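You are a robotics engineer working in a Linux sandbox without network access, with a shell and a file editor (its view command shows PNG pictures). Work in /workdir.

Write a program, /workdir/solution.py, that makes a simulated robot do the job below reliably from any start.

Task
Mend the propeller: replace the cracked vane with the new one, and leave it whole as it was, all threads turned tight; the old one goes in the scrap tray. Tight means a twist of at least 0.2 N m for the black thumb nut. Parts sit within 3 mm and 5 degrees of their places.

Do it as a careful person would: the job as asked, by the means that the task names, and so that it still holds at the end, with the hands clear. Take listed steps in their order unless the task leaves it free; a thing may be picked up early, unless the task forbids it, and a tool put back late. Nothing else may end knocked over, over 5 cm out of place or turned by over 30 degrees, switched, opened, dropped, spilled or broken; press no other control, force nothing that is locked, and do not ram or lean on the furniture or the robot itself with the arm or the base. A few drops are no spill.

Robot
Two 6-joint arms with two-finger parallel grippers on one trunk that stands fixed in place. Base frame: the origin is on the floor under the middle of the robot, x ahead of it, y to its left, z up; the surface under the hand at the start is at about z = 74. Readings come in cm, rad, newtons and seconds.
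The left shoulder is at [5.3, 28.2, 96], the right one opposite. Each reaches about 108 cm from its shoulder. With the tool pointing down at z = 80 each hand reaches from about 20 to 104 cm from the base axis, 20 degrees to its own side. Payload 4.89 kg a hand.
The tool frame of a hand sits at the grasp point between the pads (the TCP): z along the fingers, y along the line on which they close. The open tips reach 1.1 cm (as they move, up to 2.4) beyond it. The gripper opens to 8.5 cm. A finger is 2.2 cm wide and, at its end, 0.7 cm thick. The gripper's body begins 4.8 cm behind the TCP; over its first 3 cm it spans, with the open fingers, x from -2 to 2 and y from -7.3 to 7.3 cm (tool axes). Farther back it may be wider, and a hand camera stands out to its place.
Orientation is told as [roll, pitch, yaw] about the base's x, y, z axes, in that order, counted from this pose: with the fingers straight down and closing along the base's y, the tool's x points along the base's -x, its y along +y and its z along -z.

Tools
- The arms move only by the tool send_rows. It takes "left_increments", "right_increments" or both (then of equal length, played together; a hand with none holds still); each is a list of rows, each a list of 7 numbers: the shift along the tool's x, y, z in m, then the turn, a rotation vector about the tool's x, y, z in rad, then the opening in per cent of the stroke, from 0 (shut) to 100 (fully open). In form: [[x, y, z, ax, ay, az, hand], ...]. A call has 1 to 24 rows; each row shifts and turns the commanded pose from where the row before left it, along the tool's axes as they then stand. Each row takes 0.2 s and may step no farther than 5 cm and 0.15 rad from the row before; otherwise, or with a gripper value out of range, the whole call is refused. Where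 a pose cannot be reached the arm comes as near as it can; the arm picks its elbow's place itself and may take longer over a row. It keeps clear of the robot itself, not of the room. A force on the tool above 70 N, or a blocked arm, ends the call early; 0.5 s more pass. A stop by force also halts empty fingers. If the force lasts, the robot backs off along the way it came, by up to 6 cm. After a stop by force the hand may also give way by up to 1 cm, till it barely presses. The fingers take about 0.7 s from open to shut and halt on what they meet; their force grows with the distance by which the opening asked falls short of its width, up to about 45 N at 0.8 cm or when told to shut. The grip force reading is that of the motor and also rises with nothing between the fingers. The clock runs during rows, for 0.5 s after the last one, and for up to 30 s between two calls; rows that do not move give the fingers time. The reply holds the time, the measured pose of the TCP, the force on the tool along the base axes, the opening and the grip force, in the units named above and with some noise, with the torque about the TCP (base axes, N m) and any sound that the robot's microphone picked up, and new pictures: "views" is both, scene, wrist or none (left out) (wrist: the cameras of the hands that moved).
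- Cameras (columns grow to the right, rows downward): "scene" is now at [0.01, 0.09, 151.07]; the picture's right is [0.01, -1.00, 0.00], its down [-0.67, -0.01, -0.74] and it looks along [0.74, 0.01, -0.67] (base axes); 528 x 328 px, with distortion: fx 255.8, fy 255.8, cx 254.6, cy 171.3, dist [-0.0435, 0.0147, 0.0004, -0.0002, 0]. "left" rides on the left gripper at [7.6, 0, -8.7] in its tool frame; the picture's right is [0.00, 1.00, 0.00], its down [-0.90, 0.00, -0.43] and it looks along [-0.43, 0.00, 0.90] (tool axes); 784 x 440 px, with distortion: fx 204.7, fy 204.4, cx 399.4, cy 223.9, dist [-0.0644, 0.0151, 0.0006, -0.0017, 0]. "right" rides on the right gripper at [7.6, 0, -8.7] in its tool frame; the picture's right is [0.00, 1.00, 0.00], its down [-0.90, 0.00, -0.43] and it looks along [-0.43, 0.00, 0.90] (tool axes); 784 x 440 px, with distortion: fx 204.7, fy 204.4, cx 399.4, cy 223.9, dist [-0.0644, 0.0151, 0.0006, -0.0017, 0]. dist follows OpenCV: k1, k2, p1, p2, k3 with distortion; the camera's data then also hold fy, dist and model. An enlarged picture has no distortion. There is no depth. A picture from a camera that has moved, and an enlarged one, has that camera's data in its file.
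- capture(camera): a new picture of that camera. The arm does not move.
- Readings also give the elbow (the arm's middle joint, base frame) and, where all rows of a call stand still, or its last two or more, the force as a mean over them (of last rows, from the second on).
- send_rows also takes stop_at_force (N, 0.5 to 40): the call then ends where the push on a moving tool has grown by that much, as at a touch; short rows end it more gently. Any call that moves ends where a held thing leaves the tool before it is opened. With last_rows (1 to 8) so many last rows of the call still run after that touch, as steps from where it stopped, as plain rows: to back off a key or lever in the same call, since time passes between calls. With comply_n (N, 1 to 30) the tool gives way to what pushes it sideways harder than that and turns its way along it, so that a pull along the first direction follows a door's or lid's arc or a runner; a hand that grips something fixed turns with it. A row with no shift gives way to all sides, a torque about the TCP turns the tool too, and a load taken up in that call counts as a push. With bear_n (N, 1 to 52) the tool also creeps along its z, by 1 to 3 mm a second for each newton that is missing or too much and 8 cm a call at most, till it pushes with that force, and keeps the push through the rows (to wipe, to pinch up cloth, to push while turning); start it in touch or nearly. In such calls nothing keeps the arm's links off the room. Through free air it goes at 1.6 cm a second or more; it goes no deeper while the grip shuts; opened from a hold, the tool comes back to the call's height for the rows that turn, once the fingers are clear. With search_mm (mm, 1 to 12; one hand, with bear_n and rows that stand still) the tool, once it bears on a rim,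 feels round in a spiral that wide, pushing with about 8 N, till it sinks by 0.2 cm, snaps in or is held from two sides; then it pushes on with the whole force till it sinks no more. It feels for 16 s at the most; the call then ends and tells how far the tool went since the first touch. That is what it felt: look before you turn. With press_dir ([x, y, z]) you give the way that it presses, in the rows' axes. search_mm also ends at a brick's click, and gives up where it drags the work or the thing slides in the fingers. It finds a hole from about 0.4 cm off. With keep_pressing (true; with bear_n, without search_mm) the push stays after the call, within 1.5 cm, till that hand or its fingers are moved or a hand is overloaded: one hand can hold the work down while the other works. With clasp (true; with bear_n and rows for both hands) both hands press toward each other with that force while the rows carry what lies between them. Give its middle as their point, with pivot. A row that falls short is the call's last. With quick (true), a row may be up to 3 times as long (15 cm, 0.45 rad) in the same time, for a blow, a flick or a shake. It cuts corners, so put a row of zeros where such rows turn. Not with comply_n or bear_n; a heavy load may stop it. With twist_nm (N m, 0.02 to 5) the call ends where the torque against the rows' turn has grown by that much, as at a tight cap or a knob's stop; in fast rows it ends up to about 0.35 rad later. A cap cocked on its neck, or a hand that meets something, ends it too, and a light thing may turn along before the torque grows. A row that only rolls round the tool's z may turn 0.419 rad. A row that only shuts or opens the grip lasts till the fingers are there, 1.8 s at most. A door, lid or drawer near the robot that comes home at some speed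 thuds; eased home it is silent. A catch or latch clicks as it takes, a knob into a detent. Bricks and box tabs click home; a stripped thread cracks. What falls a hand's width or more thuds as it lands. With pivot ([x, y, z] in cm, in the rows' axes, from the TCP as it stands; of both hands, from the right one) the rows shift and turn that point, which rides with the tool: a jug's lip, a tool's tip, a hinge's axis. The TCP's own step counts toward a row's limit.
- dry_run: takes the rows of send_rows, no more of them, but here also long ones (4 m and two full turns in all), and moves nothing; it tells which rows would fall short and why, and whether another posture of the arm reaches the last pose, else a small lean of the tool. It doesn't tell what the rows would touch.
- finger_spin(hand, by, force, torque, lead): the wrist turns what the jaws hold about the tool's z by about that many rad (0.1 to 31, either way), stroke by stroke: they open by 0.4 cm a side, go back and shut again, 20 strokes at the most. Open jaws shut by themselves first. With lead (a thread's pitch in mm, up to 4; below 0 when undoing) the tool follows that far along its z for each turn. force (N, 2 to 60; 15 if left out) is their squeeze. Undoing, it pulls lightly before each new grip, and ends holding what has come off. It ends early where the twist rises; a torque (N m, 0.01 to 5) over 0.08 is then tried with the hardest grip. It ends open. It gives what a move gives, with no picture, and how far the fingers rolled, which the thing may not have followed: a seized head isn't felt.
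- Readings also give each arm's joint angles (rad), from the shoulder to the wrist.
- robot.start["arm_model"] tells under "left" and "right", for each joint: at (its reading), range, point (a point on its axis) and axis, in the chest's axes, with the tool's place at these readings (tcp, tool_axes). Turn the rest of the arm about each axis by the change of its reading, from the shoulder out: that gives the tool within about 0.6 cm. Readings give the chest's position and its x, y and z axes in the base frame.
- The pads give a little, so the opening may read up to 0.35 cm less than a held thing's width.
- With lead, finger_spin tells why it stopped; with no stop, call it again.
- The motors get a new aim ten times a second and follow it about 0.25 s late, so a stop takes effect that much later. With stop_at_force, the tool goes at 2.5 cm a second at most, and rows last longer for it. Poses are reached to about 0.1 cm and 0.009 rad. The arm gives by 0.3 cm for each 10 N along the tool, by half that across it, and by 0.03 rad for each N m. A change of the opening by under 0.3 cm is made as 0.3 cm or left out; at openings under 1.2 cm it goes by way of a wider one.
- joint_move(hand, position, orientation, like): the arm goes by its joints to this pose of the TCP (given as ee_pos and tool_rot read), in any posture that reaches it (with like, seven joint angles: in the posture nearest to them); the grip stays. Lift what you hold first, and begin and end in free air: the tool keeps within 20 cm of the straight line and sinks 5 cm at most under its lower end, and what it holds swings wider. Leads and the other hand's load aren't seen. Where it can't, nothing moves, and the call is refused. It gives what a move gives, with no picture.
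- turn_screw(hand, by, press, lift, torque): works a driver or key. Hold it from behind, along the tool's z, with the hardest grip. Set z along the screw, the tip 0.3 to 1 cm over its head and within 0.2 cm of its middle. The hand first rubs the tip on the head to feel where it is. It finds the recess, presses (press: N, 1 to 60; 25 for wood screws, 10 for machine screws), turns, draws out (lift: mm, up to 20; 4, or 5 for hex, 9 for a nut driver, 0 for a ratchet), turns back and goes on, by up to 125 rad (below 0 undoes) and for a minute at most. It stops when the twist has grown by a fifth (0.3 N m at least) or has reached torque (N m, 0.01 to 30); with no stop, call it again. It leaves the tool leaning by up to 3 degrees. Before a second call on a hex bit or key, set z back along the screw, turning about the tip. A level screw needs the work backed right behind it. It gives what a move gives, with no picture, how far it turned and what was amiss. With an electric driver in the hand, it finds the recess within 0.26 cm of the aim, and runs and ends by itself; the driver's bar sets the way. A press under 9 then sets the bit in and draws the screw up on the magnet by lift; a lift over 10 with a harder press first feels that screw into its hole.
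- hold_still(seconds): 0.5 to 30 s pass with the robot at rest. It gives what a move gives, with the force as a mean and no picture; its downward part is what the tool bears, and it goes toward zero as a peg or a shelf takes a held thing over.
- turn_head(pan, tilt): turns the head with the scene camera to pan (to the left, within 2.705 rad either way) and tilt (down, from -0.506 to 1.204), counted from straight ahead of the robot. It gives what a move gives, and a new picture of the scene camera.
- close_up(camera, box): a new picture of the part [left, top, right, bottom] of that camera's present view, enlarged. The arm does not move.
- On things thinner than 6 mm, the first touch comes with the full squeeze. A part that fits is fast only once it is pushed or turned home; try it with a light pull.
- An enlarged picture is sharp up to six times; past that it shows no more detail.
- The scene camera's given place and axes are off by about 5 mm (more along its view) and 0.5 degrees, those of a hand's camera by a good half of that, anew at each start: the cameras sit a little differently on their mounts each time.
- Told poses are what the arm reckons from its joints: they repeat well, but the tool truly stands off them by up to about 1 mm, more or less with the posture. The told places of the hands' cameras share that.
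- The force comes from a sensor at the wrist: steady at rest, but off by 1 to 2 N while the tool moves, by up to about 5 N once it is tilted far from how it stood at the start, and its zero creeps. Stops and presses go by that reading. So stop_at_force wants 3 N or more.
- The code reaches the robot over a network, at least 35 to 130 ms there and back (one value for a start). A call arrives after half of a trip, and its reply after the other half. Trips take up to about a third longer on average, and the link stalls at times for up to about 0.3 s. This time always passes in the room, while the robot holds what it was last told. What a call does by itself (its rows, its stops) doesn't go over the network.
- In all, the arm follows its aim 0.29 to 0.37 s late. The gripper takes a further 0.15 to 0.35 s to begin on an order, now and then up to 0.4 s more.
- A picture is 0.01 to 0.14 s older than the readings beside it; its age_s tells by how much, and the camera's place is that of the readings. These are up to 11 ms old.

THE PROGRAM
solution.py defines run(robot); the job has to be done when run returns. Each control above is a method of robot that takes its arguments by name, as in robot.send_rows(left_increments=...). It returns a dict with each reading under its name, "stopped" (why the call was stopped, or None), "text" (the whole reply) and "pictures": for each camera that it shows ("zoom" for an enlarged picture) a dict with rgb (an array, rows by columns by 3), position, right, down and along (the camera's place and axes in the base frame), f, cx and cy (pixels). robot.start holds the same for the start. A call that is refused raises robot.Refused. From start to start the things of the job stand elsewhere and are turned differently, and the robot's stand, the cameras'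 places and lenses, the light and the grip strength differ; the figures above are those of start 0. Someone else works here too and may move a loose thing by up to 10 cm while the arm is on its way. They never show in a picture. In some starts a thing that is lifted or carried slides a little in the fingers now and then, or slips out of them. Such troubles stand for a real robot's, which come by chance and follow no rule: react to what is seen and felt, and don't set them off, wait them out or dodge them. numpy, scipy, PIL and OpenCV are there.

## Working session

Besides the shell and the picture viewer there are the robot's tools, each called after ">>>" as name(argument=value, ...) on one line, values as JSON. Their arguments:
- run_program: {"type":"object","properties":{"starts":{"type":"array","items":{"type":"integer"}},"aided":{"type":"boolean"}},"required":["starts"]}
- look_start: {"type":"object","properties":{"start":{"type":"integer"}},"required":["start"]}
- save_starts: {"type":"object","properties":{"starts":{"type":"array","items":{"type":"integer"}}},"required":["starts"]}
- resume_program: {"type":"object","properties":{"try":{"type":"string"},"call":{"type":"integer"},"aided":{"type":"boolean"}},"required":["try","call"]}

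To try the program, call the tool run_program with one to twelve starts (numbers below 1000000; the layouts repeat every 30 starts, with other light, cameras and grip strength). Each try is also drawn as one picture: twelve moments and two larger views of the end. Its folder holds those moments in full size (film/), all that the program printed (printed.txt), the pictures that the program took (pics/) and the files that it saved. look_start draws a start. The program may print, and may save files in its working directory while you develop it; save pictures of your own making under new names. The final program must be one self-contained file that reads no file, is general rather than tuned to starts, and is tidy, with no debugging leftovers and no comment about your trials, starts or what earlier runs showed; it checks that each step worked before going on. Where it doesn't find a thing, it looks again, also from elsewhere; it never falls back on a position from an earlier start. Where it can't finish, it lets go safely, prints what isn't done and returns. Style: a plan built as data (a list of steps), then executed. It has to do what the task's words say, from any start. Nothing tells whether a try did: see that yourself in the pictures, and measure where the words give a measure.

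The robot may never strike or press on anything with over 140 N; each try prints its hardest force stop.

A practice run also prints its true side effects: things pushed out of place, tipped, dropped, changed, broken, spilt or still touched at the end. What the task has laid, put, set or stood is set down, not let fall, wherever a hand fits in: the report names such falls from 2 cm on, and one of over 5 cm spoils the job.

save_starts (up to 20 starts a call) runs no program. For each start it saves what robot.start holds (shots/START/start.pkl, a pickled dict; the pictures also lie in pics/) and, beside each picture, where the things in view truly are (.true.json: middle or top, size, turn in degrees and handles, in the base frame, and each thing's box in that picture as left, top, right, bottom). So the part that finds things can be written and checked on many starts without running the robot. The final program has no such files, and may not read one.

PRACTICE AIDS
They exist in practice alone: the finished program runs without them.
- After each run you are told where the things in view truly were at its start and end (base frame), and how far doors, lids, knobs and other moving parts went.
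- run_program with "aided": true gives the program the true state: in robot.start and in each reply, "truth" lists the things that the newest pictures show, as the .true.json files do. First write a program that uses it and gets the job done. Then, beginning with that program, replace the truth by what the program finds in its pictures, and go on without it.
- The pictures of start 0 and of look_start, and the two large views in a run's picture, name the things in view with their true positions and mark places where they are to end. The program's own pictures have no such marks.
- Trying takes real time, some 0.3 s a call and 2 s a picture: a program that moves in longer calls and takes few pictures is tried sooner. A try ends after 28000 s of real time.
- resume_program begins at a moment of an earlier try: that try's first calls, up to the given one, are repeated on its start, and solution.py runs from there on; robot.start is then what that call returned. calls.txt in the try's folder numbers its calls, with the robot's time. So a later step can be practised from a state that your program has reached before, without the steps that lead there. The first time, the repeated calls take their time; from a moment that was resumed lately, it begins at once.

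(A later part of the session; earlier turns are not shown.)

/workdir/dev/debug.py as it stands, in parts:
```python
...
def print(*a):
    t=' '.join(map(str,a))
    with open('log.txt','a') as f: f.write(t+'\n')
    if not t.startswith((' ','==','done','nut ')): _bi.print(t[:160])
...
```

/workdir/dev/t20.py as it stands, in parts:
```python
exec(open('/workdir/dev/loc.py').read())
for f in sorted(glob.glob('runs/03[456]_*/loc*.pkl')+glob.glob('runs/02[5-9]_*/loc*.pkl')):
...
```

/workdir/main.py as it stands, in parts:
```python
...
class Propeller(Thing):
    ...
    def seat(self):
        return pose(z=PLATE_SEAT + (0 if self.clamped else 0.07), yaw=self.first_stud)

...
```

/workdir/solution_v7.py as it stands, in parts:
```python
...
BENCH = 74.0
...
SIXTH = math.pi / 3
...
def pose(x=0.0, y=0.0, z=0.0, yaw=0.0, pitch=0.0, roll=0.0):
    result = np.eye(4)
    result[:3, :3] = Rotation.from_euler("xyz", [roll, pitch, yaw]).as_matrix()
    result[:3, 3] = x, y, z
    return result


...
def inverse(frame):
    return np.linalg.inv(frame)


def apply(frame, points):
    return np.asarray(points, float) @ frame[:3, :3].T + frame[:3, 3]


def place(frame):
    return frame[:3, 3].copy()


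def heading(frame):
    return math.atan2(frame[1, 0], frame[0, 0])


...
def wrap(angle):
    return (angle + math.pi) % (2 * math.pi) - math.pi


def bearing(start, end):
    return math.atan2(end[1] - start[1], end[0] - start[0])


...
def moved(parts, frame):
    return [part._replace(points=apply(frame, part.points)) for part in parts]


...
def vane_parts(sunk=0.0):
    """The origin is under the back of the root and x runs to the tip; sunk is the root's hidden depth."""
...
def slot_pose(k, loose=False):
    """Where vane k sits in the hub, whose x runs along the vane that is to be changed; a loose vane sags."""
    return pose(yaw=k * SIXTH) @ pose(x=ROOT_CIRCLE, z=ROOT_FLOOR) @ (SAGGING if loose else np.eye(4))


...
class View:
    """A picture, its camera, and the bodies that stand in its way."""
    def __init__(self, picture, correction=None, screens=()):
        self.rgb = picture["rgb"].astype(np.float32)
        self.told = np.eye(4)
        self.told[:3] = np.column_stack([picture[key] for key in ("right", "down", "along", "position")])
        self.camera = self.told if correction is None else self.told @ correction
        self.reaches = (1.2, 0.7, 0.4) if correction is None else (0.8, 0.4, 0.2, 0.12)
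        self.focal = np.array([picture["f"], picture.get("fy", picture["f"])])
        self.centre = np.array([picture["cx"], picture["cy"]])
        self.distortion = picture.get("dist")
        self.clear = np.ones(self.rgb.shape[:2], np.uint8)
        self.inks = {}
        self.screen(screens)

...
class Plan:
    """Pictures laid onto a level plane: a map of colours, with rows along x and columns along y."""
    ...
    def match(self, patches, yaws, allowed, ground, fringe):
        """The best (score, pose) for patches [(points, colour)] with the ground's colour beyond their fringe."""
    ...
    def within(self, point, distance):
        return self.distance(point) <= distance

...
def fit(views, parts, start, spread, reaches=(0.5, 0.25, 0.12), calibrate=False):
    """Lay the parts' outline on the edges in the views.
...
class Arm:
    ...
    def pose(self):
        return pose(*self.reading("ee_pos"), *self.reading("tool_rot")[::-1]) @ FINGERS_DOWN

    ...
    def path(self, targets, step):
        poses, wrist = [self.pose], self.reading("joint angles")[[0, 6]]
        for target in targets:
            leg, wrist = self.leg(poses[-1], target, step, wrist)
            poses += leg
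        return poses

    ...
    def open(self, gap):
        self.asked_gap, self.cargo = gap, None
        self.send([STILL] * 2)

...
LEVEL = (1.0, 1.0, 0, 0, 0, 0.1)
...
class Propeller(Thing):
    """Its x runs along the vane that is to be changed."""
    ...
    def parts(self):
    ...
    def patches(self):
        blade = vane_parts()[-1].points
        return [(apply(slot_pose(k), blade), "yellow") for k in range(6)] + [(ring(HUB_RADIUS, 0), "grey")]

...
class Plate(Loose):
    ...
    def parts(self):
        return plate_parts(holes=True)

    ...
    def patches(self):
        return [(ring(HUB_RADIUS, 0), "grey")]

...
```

View /tmp/end324.png

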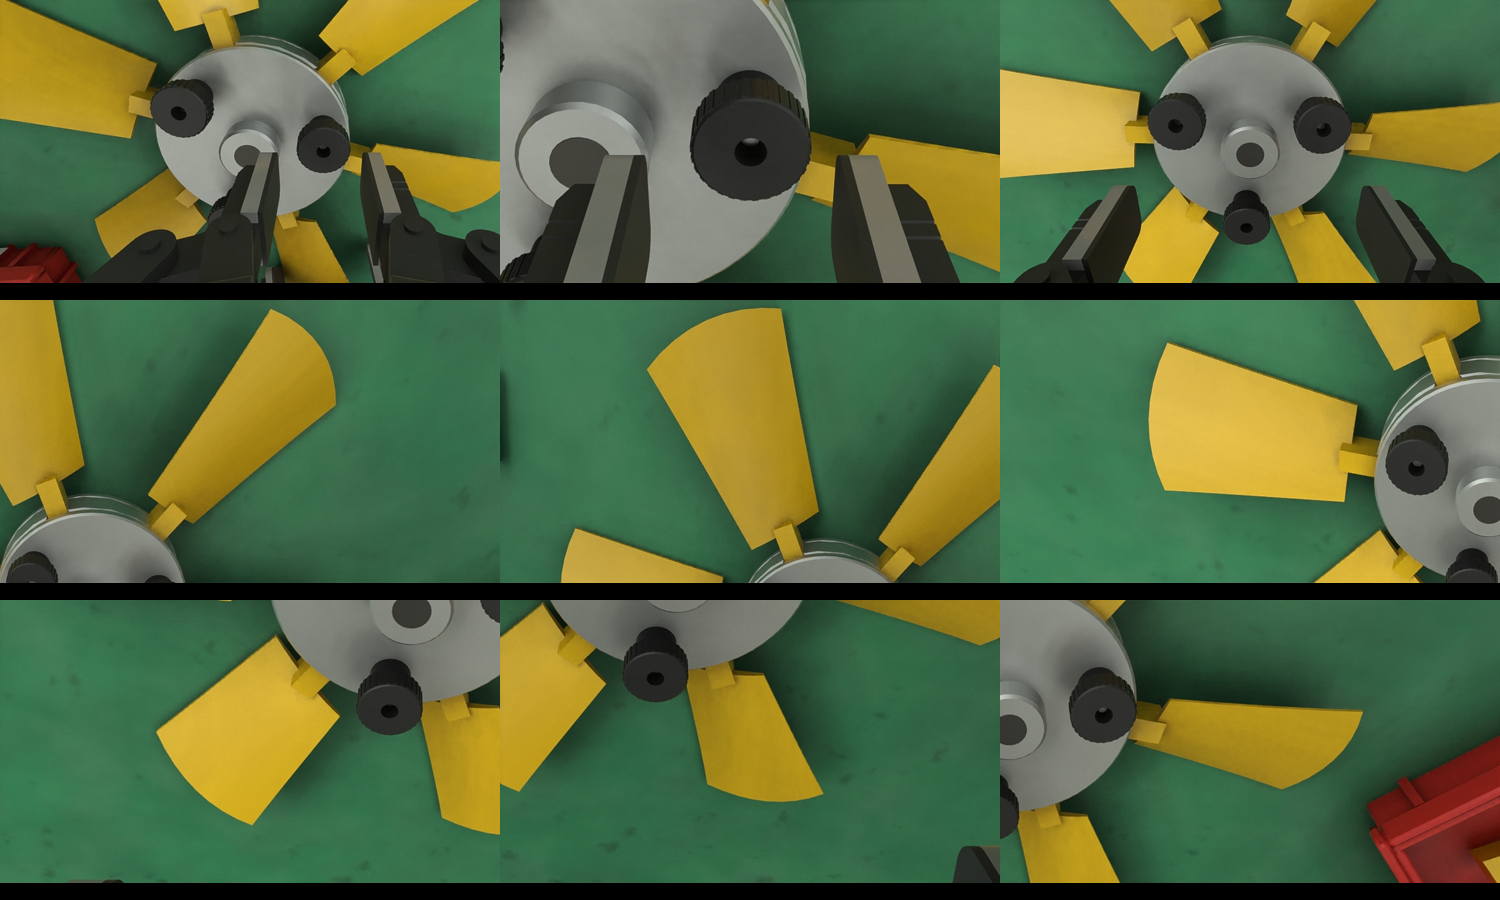

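```bash
cd /workdir && sed -n 1,96p src/e_job.py; sed -n 1,48p src/d_things.py; cat dev/offs.py | head -40
```

```text
# ------------------------------------------------------------------------- job

HOVER = BENCH + 9.2             # the fingertips clear everything on the propeller
OVER_STUDS = BENCH + STUD_TOP + 0.35
CLEARANCE = 1.0                 # under a carried thing; if it sagged by more, it would leave the fingers
NUT_GRIP = NUT_HEIGHT + 1.62    # from the nut's foot up to the tool, the fingertips staying above the boss
NUT_GAP, BOSS_GAP, NECK_GAP, BLADE_GAP, FINGER_PLAY = 3.4, 3.9, 1.8, 7.0, 0.8
STROKE = 5.8
STROKE_RISE = THREAD_PITCH * STROKE / (2 * math.pi)
STEADY_LEAN = -0.56
NUTS = range(3)
TIGHT, LEAST_TIGHT = 0.33, 0.25     # N m, both well over the 0.2 that is asked


def bench_map(views):
    return Plan(views, (80, 0), (35, 75), BENCH, 2.0)


class Job:
    def __init__(self, robot):
        self.body = Body(robot)
        self.arms = (self.body.right, self.body.left)
        self.propeller, self.tray = Propeller(), Tray()
        self.new_vane, self.old_vane = Vane("new vane"), Vane("cracked vane")
        self.plate, self.loose_nuts = Plate(), {}      # the nuts by the numbers of their studs
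        self.worker = self.helper = self.home = self.holder = self.bench = self.steadied = None
        self.scrapped = self.upset = False
        self.rounds, self.vain_holds = 0, []

    # .................................................................. finding

    def spot(self, thing, views, near, distance, ground="green or blue"):
        """Look for the thing on a map made of the views; tell whether it is there."""
        if thing is not self.propeller and thing.pose is not None:
            for view in views:
                view.screen([grown(points, 0.5) for points, colour in self.surroundings(thing)
                             if colour not in ("red", "blue")])
        plan = Plan(views, near, np.minimum(distance + 17, (40, 80)), BENCH + thing.middle[2] * 0.8, thing.map_scale)
        allowed = plan.within(near, distance) & (plan.within(self.arms[0].shoulder, 108)
                                                 | plan.within(self.arms[1].shoulder, 108))
        if thing is self.new_vane and thing.socketed and self.propeller.pose is not None:
            plan.hide(plan.within(self.propeller.centre, PROPELLER_RADIUS + 1.5))
        score, frame = plan.match(thing.patches(), thing.yaws, allowed, ground, thing.fringe)
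        if score > 0.4:
            thing.spotted(frame)
        return score > 0.4

    def overview(self, arm, point, side=0.0):
        """A pose from which the camera looks down on the point and all around it."""
        outward = bearing(arm.shoulder, point)
        distance = min(apart(arm.shoulder, point) - 5, 88)
        where = apply(pose(*arm.shoulder[:2], BENCH + 22, outward), [distance, side, 0])
        return tool(where, outward, -0.3)

    def search(self, arm, thing):
        """Find a thing that is not where it was, from here and then from elsewhere."""
        near = thing.centre
        if self.spot(thing, [arm.view()], near, 14):
            return
        for side, distance in ((0, 16), (-12, 25), (12, 35)):
            arm.lift(HOVER)
            arm.move(self.overview(arm, near, side))
            if self.spot(thing, [arm.view()], near, distance):
                return
        raise Trouble(f"the {thing.name} is nowhere to be seen")

    def sight(self, arm, thing):
        """Measure the thing from where the arm stands; tell whether it was about where expected."""
        frame = thing.refine(arm.look(thing.centre, thing.radius))
        if frame is not None:
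            thing.pose = frame
        return frame is not None

    def approach(self, arm, thing, hover, gap=None):
        """Go to hover() and measure the thing from there, following it if it has been moved."""
        first = thing.pose
        self.make_way(arm)
        arm.asked_gap = gap or arm.asked_gap
        for _ in range(5):
            self.carry(arm, hover())
            if not self.sight(arm, thing):
                self.search(arm, thing)
            elif arm.miss(hover()) < 1.5:
                if thing is self.propeller:
                    self.review_home(first)
                return
        raise Trouble(f"the {thing.name} could not be measured")

    def review_home(self, expected):
        """The propeller belongs where someone else has put it, but not where a mishap has left it."""
        if not self.upset and apart(place(expected), place(self.propeller.pose)) > 2.5:
            self.home = self.propeller.pose @ inverse(expected) @ self.home
        self.upset = False



# ---------------------------------------------------------------------- things

LEVEL = (1.0, 1.0, 0, 0, 0, 0.1)
HOLDER_FLOOR = 0.76
BOSS_GRIP = 3.3                 # from the plate's underside up to the tool
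COLOURS = {"yellow": "yellow", "blade": "yellow", "grey": "grey", None: "grey", "red": "red",
           "black": "black", "bore": "black", "hole": "black"}
ROUND = np.radians(np.arange(0, 360, 15))

# The tool comes to hold; in shutting to width, the fingers turn the thing as if the tool had come to square.
# drawback tells how much worse the grip is than the best of its kind.
Grip = namedtuple("Grip", "hold square width drawback")


class Thing:
    """Something on the bench: how it looks, and where it was last seen."""

    name, radius, middle, spread, width = "", 5.0, (0, 0, 0), LEVEL, 0.0
    yaws, map_scale, fringe, least_share = (0.0,), 3.0, 0.3, 0.55

    def __init__(self, frame=None):
        self.pose = frame

    @property
    def centre(self):
        return apply(self.pose, self.middle)

    def points(self):
        return np.concatenate([part.points for part in self.parts()])

    def bodies(self):
        """The convex bodies that it is made of, where it now is: (points, colour)."""
        return [(apply(self.pose, part.points), COLOURS[part.ink]) for part in self.parts()]

    def refine(self, view):
        """The fitted pose, if the view shows the thing about where it is expected."""
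        result = fit([view], self.parts(), self.pose, self.spread, view.reaches)
        return result.pose if result.share > self.least_share and result.count > 30 else None

    def spotted(self, frame):
        """Take a rough place from a map."""
        self.pose = frame


class Loose(Thing):
    """Something that the hands carry.  It is astray from being gone for until it is seen where it belongs."""
import numpy as np,sys
def show(s,hub,vanes):
    hx,hy,hyaw=hub; out=[]
    for x,y,yaw in vanes:
        r=np.hypot(x-hx,y-hy); a=np.degrees(np.arctan2(y-hy,x-hx))
        da=(a-hyaw+30)%60-30; dy=(yaw-hyaw+30)%60-30
        out.append('r%+.2f t%+.2f y%+d'%(r-8.8,np.radians(da)*r,dy))
    print(s,' | '.join(out))
D={
120:((83.6,-6.2,-130),[(77.9,-12.9,-130),(86.5,-14.4,-70),(92.2,-7.7,-10),(89.3,.6,50),(80.4,2.0,112),(74.9,-4.6,170)]),
121:((83.8,-10.6,-34),[(91.0,-15.7,-36),(91.9,-6.9,24),(84.7,-1.8,84),(76.5,-5.8,148),(75.8,-14.3,-156),(83.0,-19.4,-96)]),
122:((85.3,13.0,-119),[(81.1,5.3,-117),(89.8,5.4,-59),(94.1,13.1,0),(89.7,20.7,60),(80.7,20.6,121),(76.4,12.8,-178)]),
123:((80.4,-2.3,-102),[(78.6,-10.8,-102),(87.0,-8.0,-41),(88.8,.5,18),(82.3,6.4,78),(73.8,3.5,140),(72.0,-4.9,-162)]),
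124:((79.8,-3.5,-49),[(85.5,-10.2,-50),(88.5,-1.9,10),(82.9,4.9,69),(73.9,3.1,133),(71.1,-5.1,-170),(76.8,-11.7,-111)]),
125:((85.2,-11.7,-125),[(80.1,-18.9,-125),(88.8,-19.7,-65),(93.9,-12.6,-5),(90.3,-4.6,54),(81.3,-3.8,117),(76.4,-10.9,175)]),
126:((77.0,-14.9,-81),[(78.2,-23.6,-82),(85.2,-18.1,-22),(83.9,-9.4,38),(75.4,-6.2,101),(68.8,-11.6,158),(70.0,-20.4,-142)]),
127:((81.9,-5.0,-126),[(76.8,-12.1,-126),(85.6,-13.0,-65),(90.7,-5.9,-5),(87.1,2.1,54),(78.1,2.9,116),(73.1,-4.1,174)]),
128:((88.2,-28.2,-37),[(95.2,-33.5,-37),(96.4,-24.8,23),(89.4,-19.4,82),(81.1,-23.1,145),(80.0,-31.7,-157),(87.1,-37.0,-98)]),
129:((77.0,.4,-86),[(77.5,-8.4,-86),(84.9,-3.4,-25),(84.3,5.2,34),(76.4,9.2,94),(69.0,4.0,156),(69.6,-4.5,-146)]),
130:((83.6,-6.5,-104),[(81.5,-15.0,-104),(90.0,-12.6,-43),(92.1,-4.1,16),(85.8,2.0,76),(77.1,-.6,139),(75.1,-9.0,-163)]),
131:((77.5,5.5,-57),[(82.2,-1.9,-57),(86.3,5.9,2),(81.6,13.3,62),(72.8,13.0,123),(68.7,4.9,-175),(73.4,-2.3,-118)]),
's120':((85.8,-5.6,-124),[(80.8,-12.9,-124),(89.6,-13.5,-64),(94.5,-6.2,-4),(90.7,1.7,56),(81.9,2.3,116),(77.0,-4.9,176)]),
's121':((83.2,-10.7,-29),[(90.9,-15.0,-29),(90.8,-6.2,31),(83.1,-1.9,91),(75.5,-6.4,151),(75.6,-15.2,-149),(83.3,-19.5,-89)]),
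's124':((79.8,-3.5,-42),[(86.4,-9.4,-42),(88.2,-.8,18),(81.6,5.1,78),(73.3,2.4,138),(71.5,-6.2,-162),(78.0,-12.1,-102)]),
}
if __name__=='__main__':
    for s,(h,v) in D.items(): show(s,h,v)
```

```bash
cd /workdir && cat > dev/seat.py <<'E'
import sys,json,glob,os
sys.path.insert(0,'/workdir')
import numpy as np, math
from PIL import Image
from solution_v7 import *
def load(f):
    j=json.load(open(f[:-4]+'.json')); j['rgb']=np.array(Image.open(f).convert('RGB')); return j
def sixes(run):
    fs=sorted(glob.glob(run+'/pics/*_zoom.png'),key=lambda f:int(os.path.basename(f).split('_')[0]))
    P=[np.array(json.load(open(f[:-4]+'.json'))['position']) for f in fs]
    groups=[[0]]
    for i in range(1,len(fs)):
        if np.linalg.norm(P[i]-P[i-1])<0.3: groups[-1].append(i)
        else: groups.append([i])
    g=[[fs[i] for i in q][-6:] for q in groups if len(q)>=6 and P[q[0]][2]>99]
    return g[0],g[-1]
def measure(files):
    pics=[load(f) for f in files]; views=[View(p) for p in pics]
    pr=Propeller()
    hits=[]
    for v in views:
        ray=v.camera[:3,:3]@np.r_[(np.array(v.rgb.shape[1::-1])/2-v.centre)/v.focal,1]
        hits.append(place(v.camera)+ray*(75.7-v.camera[2,3])/ray[2])
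    c=np.mean(hits,0)
    plan=Plan(views,c,(22,22),BENCH+1.76,3.0)
    s,fr=plan.match(pr.patches(),pr.yaws,plan.within(c,5),'green or blue',0.3)
    fr=fr@pose(yaw=SIXTH*round(wrap(bearing(c,hits[0])-heading(fr))/SIXTH))
    tr=[]
    for pr.first_stud in (SIXTH/2,-SIXTH/2):
        r=fit([View(p) for p in pics],pr.parts(),fr,LEVEL,(1.2,.6,.3)); tr.append((r.share,pr.first_stud,r.pose))
    _,pr.first_stud,fr=max(tr,key=lambda t:t[0])
    r=fit(views,pr.parts(),fr,LEVEL,(.6,.3,.15),calibrate=True)
    allp=pr.parts(); corr=r.correction; fr=r.pose
    def vs(): return [View(p,corr) for p in pics]
    hubparts=[p if p.ink not in('yellow','blade') else p._replace(ink=None) for p in allp]
    hub=fit(vs(),hubparts,fr,LEVEL,(.3,.15,.08)).pose
    out=[]
    for k in range(6):
        f0=hub@slot_pose(k)
        others=moved([p._replace(ink=None) for p in hubparts[24:]],inverse(slot_pose(k)))
        ps=[p._replace(ink='yellow') if p.ink=='blade' else p for p in vane_parts(1.5)]
        q=fit(vs(),ps+others,f0,(.2,.05,0,0,0,.08),(.7,.4,.2,.12))
        d=inverse(f0)@q.pose; m=apply(d,[6.2,0,.8])-[6.2,0,.8]
        out.append((m[0],m[1],math.degrees(heading(d)),q.share))
    return hub,np.array(out)
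if __name__=='__main__':
    for run in sys.argv[1:]:
        a,b=sixes(run)
        (h0,o0),(h1,o1)=measure(a),measure(b)
        print(run[-8:],'hub %.1f %.1f %.1f'%(h1[0,3],h1[1,3],math.degrees(heading(h1))))
        print('   start',' | '.join('%+.2f %+.2f %+.1f'%tuple(o[:3]) for o in o0))
        print('   end  ',' | '.join('%+.2f %+.2f %+.1f'%tuple(o[:3]) for o in o1),'  max %.2f'%np.hypot(o1[:,0],o1[:,1]).max())
E
time python3 dev/seat.py runs/050_start32*
```

```text
start320 hub 80.7 -0.2 157.8
   start +0.05 +0.05 +0.8 | -0.07 -0.02 -0.5 | -0.08 +0.01 +0.2 | -0.05 -0.02 -0.1 | +0.02 -0.02 -0.3 | +0.17 -0.01 +0.2
   end   +0.08 +0.02 +0.2 | -0.05 +0.17 +2.0 | -0.03 +0.03 +0.6 | +0.15 -0.05 -0.2 | +0.07 -0.01 +0.0 | -0.01 +0.09 +0.8   max 0.18
start321 hub 89.9 -19.1 -173.3
   start +0.12 -0.01 -0.0 | +0.04 +0.05 +0.8 | -0.06 -0.02 -0.4 | -0.09 +0.01 +0.3 | -0.06 -0.01 -0.1 | +0.02 -0.01 -0.2
   end   -0.06 -0.15 -1.6 | -0.03 -0.13 -1.2 | -0.01 -0.15 -1.6 | +0.10 -0.16 -1.8 | +0.13 -0.07 -0.5 | -0.05 +0.17 +1.7   max 0.19
start322 hub 81.1 3.0 178.2
   start +0.18 +0.03 +0.3 | +0.02 -0.00 -0.3 | -0.08 -0.02 -0.4 | -0.07 -0.01 +0.1 | -0.02 -0.02 -0.2 | +0.02 -0.01 -0.3
   end   -0.15 +0.04 +0.6 | -0.07 +0.20 +2.1 | +0.01 +0.00 +0.1 | +0.14 -0.07 -0.5 | +0.04 -0.01 +0.5 | -0.13 -0.06 -0.4   max 0.21
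start323 hub 82.0 -5.3 -156.8
   start +0.13 -0.01 -0.0 | +0.04 +0.05 +0.8 | -0.05 -0.01 -0.3 | -0.08 +0.01 +0.3 | -0.04 -0.02 -0.1 | +0.02 -0.02 -0.3
   end   -0.09 -0.06 -0.3 | -0.02 -0.06 -0.1 | +0.01 -0.01 +0.3 | +0.04 -0.08 -0.5 | +0.05 -0.01 +0.3 | -0.06 +0.18 +1.9   max 0.19
start324 hub 80.6 -14.1 158.9
   start +0.05 +0.02 +0.4 | +0.05 +0.07 +1.0 | -0.08 -0.02 -0.4 | -0.07 +0.01 +0.2 | -0.05 -0.02 -0.3 | +0.03 -0.01 -0.1
   end   -0.09 +0.20 +1.8 | -0.08 -0.02 +0.3 | -0.06 -0.10 -0.7 | +0.01 -0.09 -0.9 | +0.06 -0.07 -0.4 | +0.04 +0.04 +0.9   max 0.22
start325 hub 80.2 5.6 -115.5
   start +0.05 +0.03 +0.5 | -0.02 -0.01 -0.4 | -0.09 -0.03 -0.5 | -0.09 -0.00 +0.0 | -0.02 -0.02 -0.2 | +0.01 -0.01 -0.2
   end   -0.06 -0.04 -0.0 | +0.00 -0.01 -0.1 | +0.18 +0.03 +0.5 | +0.06 +0.07 +1.0 | -0.08 -0.04 -0.4 | -0.09 +0.22 +2.5   max 0.23
start326 hub 81.2 -4.6 -176.6
   start +0.06 -0.01 -0.2 | +0.05 +0.04 +0.6 | -0.04 -0.02 -0.4 | -0.08 -0.02 -0.3 | -0.05 -0.02 -0.1 | +0.01 -0.02 -0.3
   end   -0.10 -0.15 -2.0 | -0.03 -0.12 -1.1 | +0.03 -0.13 -1.4 | +0.12 +0.08 +0.9 | +0.10 +0.01 +0.5 | -0.06 +0.19 +1.9   max 0.20
start327 hub 85.1 5.6 -129.2
   start +0.17 +0.01 +0.4 | +0.05 +0.07 +1.1 | -0.07 -0.00 -0.3 | -0.07 +0.01 +0.3 | -0.05 -0.01 -0.1 | +0.01 +0.00 -0.1
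   end   -0.03 +0.19 +2.2 | +0.00 -0.09 -0.6 | +0.15 -0.11 -0.6 | +0.08 -0.04 -0.0 | -0.04 -0.05 -0.3 | -0.04 -0.03 +0.2   max 0.19
start328 hub 87.0 -21.9 -144.1
   start +0.16 +0.03 +0.5 | +0.02 -0.00 -0.3 | -0.08 -0.00 -0.4 | -0.06 -0.00 +0.1 | -0.02 -0.02 -0.2 | +0.09 -0.01 -0.2
   end   -0.09 -0.12 -1.1 | -0.02 -0.15 -1.4 | +0.04 -0.13 -1.4 | +0.27 -0.14 -1.3 | +0.09 +0.25 +2.9 | -0.05 -0.14 -1.6   max 0.31
real	1m7.661s
user	1m13.868s
sys	0m2.602s
```

```bash
cd /workdir && nproc && cat > dev/seat2.py <<'E'
import sys,glob,pickle
sys.path.insert(0,'/workdir/dev')
from seat import *
from multiprocessing import Pool
def one(run):
    try:
        res=[]
        for files in sixes(run):
            h,o=measure(files)
            j=json.load(open(files[0][:-4]+'.json'))
            look=math.atan2(j['along'][1],j['along'][0]) if abs(j['along'][2])<0.99 else math.atan2(-j['down'][1],-j['down'][0])
            look=math.atan2(-j['down'][1],-j['down'][0])
            ang=np.array([wrap(heading(h)+k*SIXTH-look) for k in range(6)])
            res.append((ang,o))
        return run,res
    except Exception as e:
        return run,repr(e)
if __name__=='__main__':
    runs=sorted(glob.glob('runs/048_*')+glob.glob('runs/049_*')+glob.glob('runs/050_*'))
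    R=Pool(4).map(one,runs); pickle.dump(R,open('/tmp/seat.pkl','wb'))
    bad=[r for r in R if isinstance(r[1],str)]; print(bad); R=[r for r in R if not isinstance(r[1],str)]
    def B(a): return np.column_stack([np.ones_like(a)]+[f(k*a) for k in (1,2,3,4) for f in (np.cos,np.sin)])
    A=np.concatenate([r[1][0][0] for r in R]); O=np.concatenate([r[1][0][1][:,:3] for r in R])
    C=np.linalg.lstsq(B(A),O,rcond=None)[0]; print('baseline residual rms',(O-B(A)@C).std(0))
    for run,res in R:
        a,o=res[1]; d=o[:,:3]-B(a)@C
        print(run[-8:],'radial %.2f  side %.2f  total %.2f cm  turn %.1f deg'%(abs(d[:,0]).max(),abs(d[:,1]).max(),np.hypot(d[:,0],d[:,1]).max(),abs(d[:,2]).max()))
E
time python3 dev/seat2.py
```

```text
2
[]
baseline residual rms [0.02573906 0.01159205 0.17707031]
start300 radial 0.09  side 0.24  total 0.24 cm  turn 2.8 deg
start301 radial 0.07  side 0.21  total 0.22 cm  turn 2.2 deg
start302 radial 0.11  side 0.18  total 0.18 cm  turn 2.1 deg
start303 radial 0.04  side 0.18  total 0.18 cm  turn 2.1 deg
start304 radial 0.10  side 0.18  total 0.19 cm  turn 1.9 deg
start305 radial 0.05  side 0.17  total 0.17 cm  turn 1.8 deg
start306 radial 0.07  side 0.22  total 0.22 cm  turn 2.6 deg
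start307 radial 0.06  side 0.17  total 0.17 cm  turn 1.7 deg
start308 radial 0.12  side 0.21  total 0.21 cm  turn 2.4 deg
start309 radial 0.09  side 0.18  total 0.19 cm  turn 2.2 deg
start314 radial 0.04  side 0.26  total 0.26 cm  turn 2.6 deg
start329 radial 0.03  side 0.21  total 0.21 cm  turn 2.4 deg
start310 radial 0.05  side 0.20  total 0.20 cm  turn 2.2 deg
start311 radial 0.05  side 0.20  total 0.20 cm  turn 2.2 deg
start312 radial 0.05  side 0.21  total 0.21 cm  turn 2.3 deg
start313 radial 0.05  side 0.20  total 0.20 cm  turn 2.4 deg
start315 radial 0.05  side 0.15  total 0.15 cm  turn 1.7 deg
start316 radial 0.15  side 0.20  total 0.20 cm  turn 2.2 deg
start317 radial 0.09  side 0.20  total 0.20 cm  turn 2.3 deg
start318 radial 0.11  side 0.19  total 0.20 cm  turn 2.3 deg
start319 radial 0.09  side 0.19  total 0.19 cm  turn 2.2 deg
start320 radial 0.15  side 0.19  total 0.19 cm  turn 2.1 deg
start321 radial 0.04  side 0.19  total 0.19 cm  turn 2.0 deg
start322 radial 0.08  side 0.22  total 0.22 cm  turn 2.3 deg
start323 radial 0.06  side 0.20  total 0.20 cm  turn 2.3 deg
start324 radial 0.07  side 0.23  total 0.23 cm  turn 2.4 deg
start325 radial 0.06  side 0.22  total 0.22 cm  turn 2.3 deg
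start326 radial 0.07  side 0.18  total 0.19 cm  turn 1.8 deg
start327 radial 0.04  side 0.21  total 0.21 cm  turn 2.4 deg
start328 radial 0.15  side 0.21  total 0.22 cm  turn 2.4 deg
real	2m23.779s
user	4m34.740s
sys	0m9.793s
```

```bash
cd /workdir && md5sum solution.py runs/050_start328/solution.py runs/048_start300/solution.py && grep -v -e '^done: ' -e ' took 0' runs/04[89]_*/printed.txt runs/050_*/printed.txt | sed 's#runs/0.._##; s#/printed.txt##' ; echo; grep -h ' took ' runs/04[89]_*/printed.txt runs/050_*/printed.txt | awk '{print $4}' | sort | sed -n '1p;$p'; grep -c 'done: take the hands clear' runs/04[89]_*/printed.txt runs/050_*/printed.txt | grep -c ':1'
```

```text
45cbd4fae269b8c64c7031d340e435c1  solution.py
45cbd4fae269b8c64c7031d340e435c1  runs/050_start328/solution.py
45cbd4fae269b8c64c7031d340e435c1  runs/048_start300/solution.py
start300:put the cracked vane in the scrap tray: the cracked vane slipped out of the fingers
start305:fit the new vane: the new vane slipped out of the fingers
start305:fit the new vane: the new vane slipped out of the fingers
start309:fit the new vane: the new vane slipped out of the fingers
start309:fit the new vane: the new vane slipped out of the fingers
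start314:put nut 3 on its stud: the thumb nut slipped out of the fingers
start322:put the clamp plate back: the fingers shut to 0.0 cm instead of 3.0
start322:put nut 2 on its stud: the thumb nut slipped out of the fingers
start324:put the clamp plate back: the clamp plate slipped out of the fingers
start324:put nut 1 on its stud: the fingers shut to 0.0 cm instead of 2.4
start325:take off nut 3: the thumb nut slipped out of the fingers
start325:put the cracked vane in the scrap tray: the cracked vane slipped out of the fingers
start325:fit the new vane: the new vane slipped out of the fingers
start326:put nut 2 on its stud: the fingers shut to 0.0 cm instead of 2.4
start327:put the clamp plate back: the fingers shut to 0.0 cm instead of 3.0

0.33
0.52
30
```

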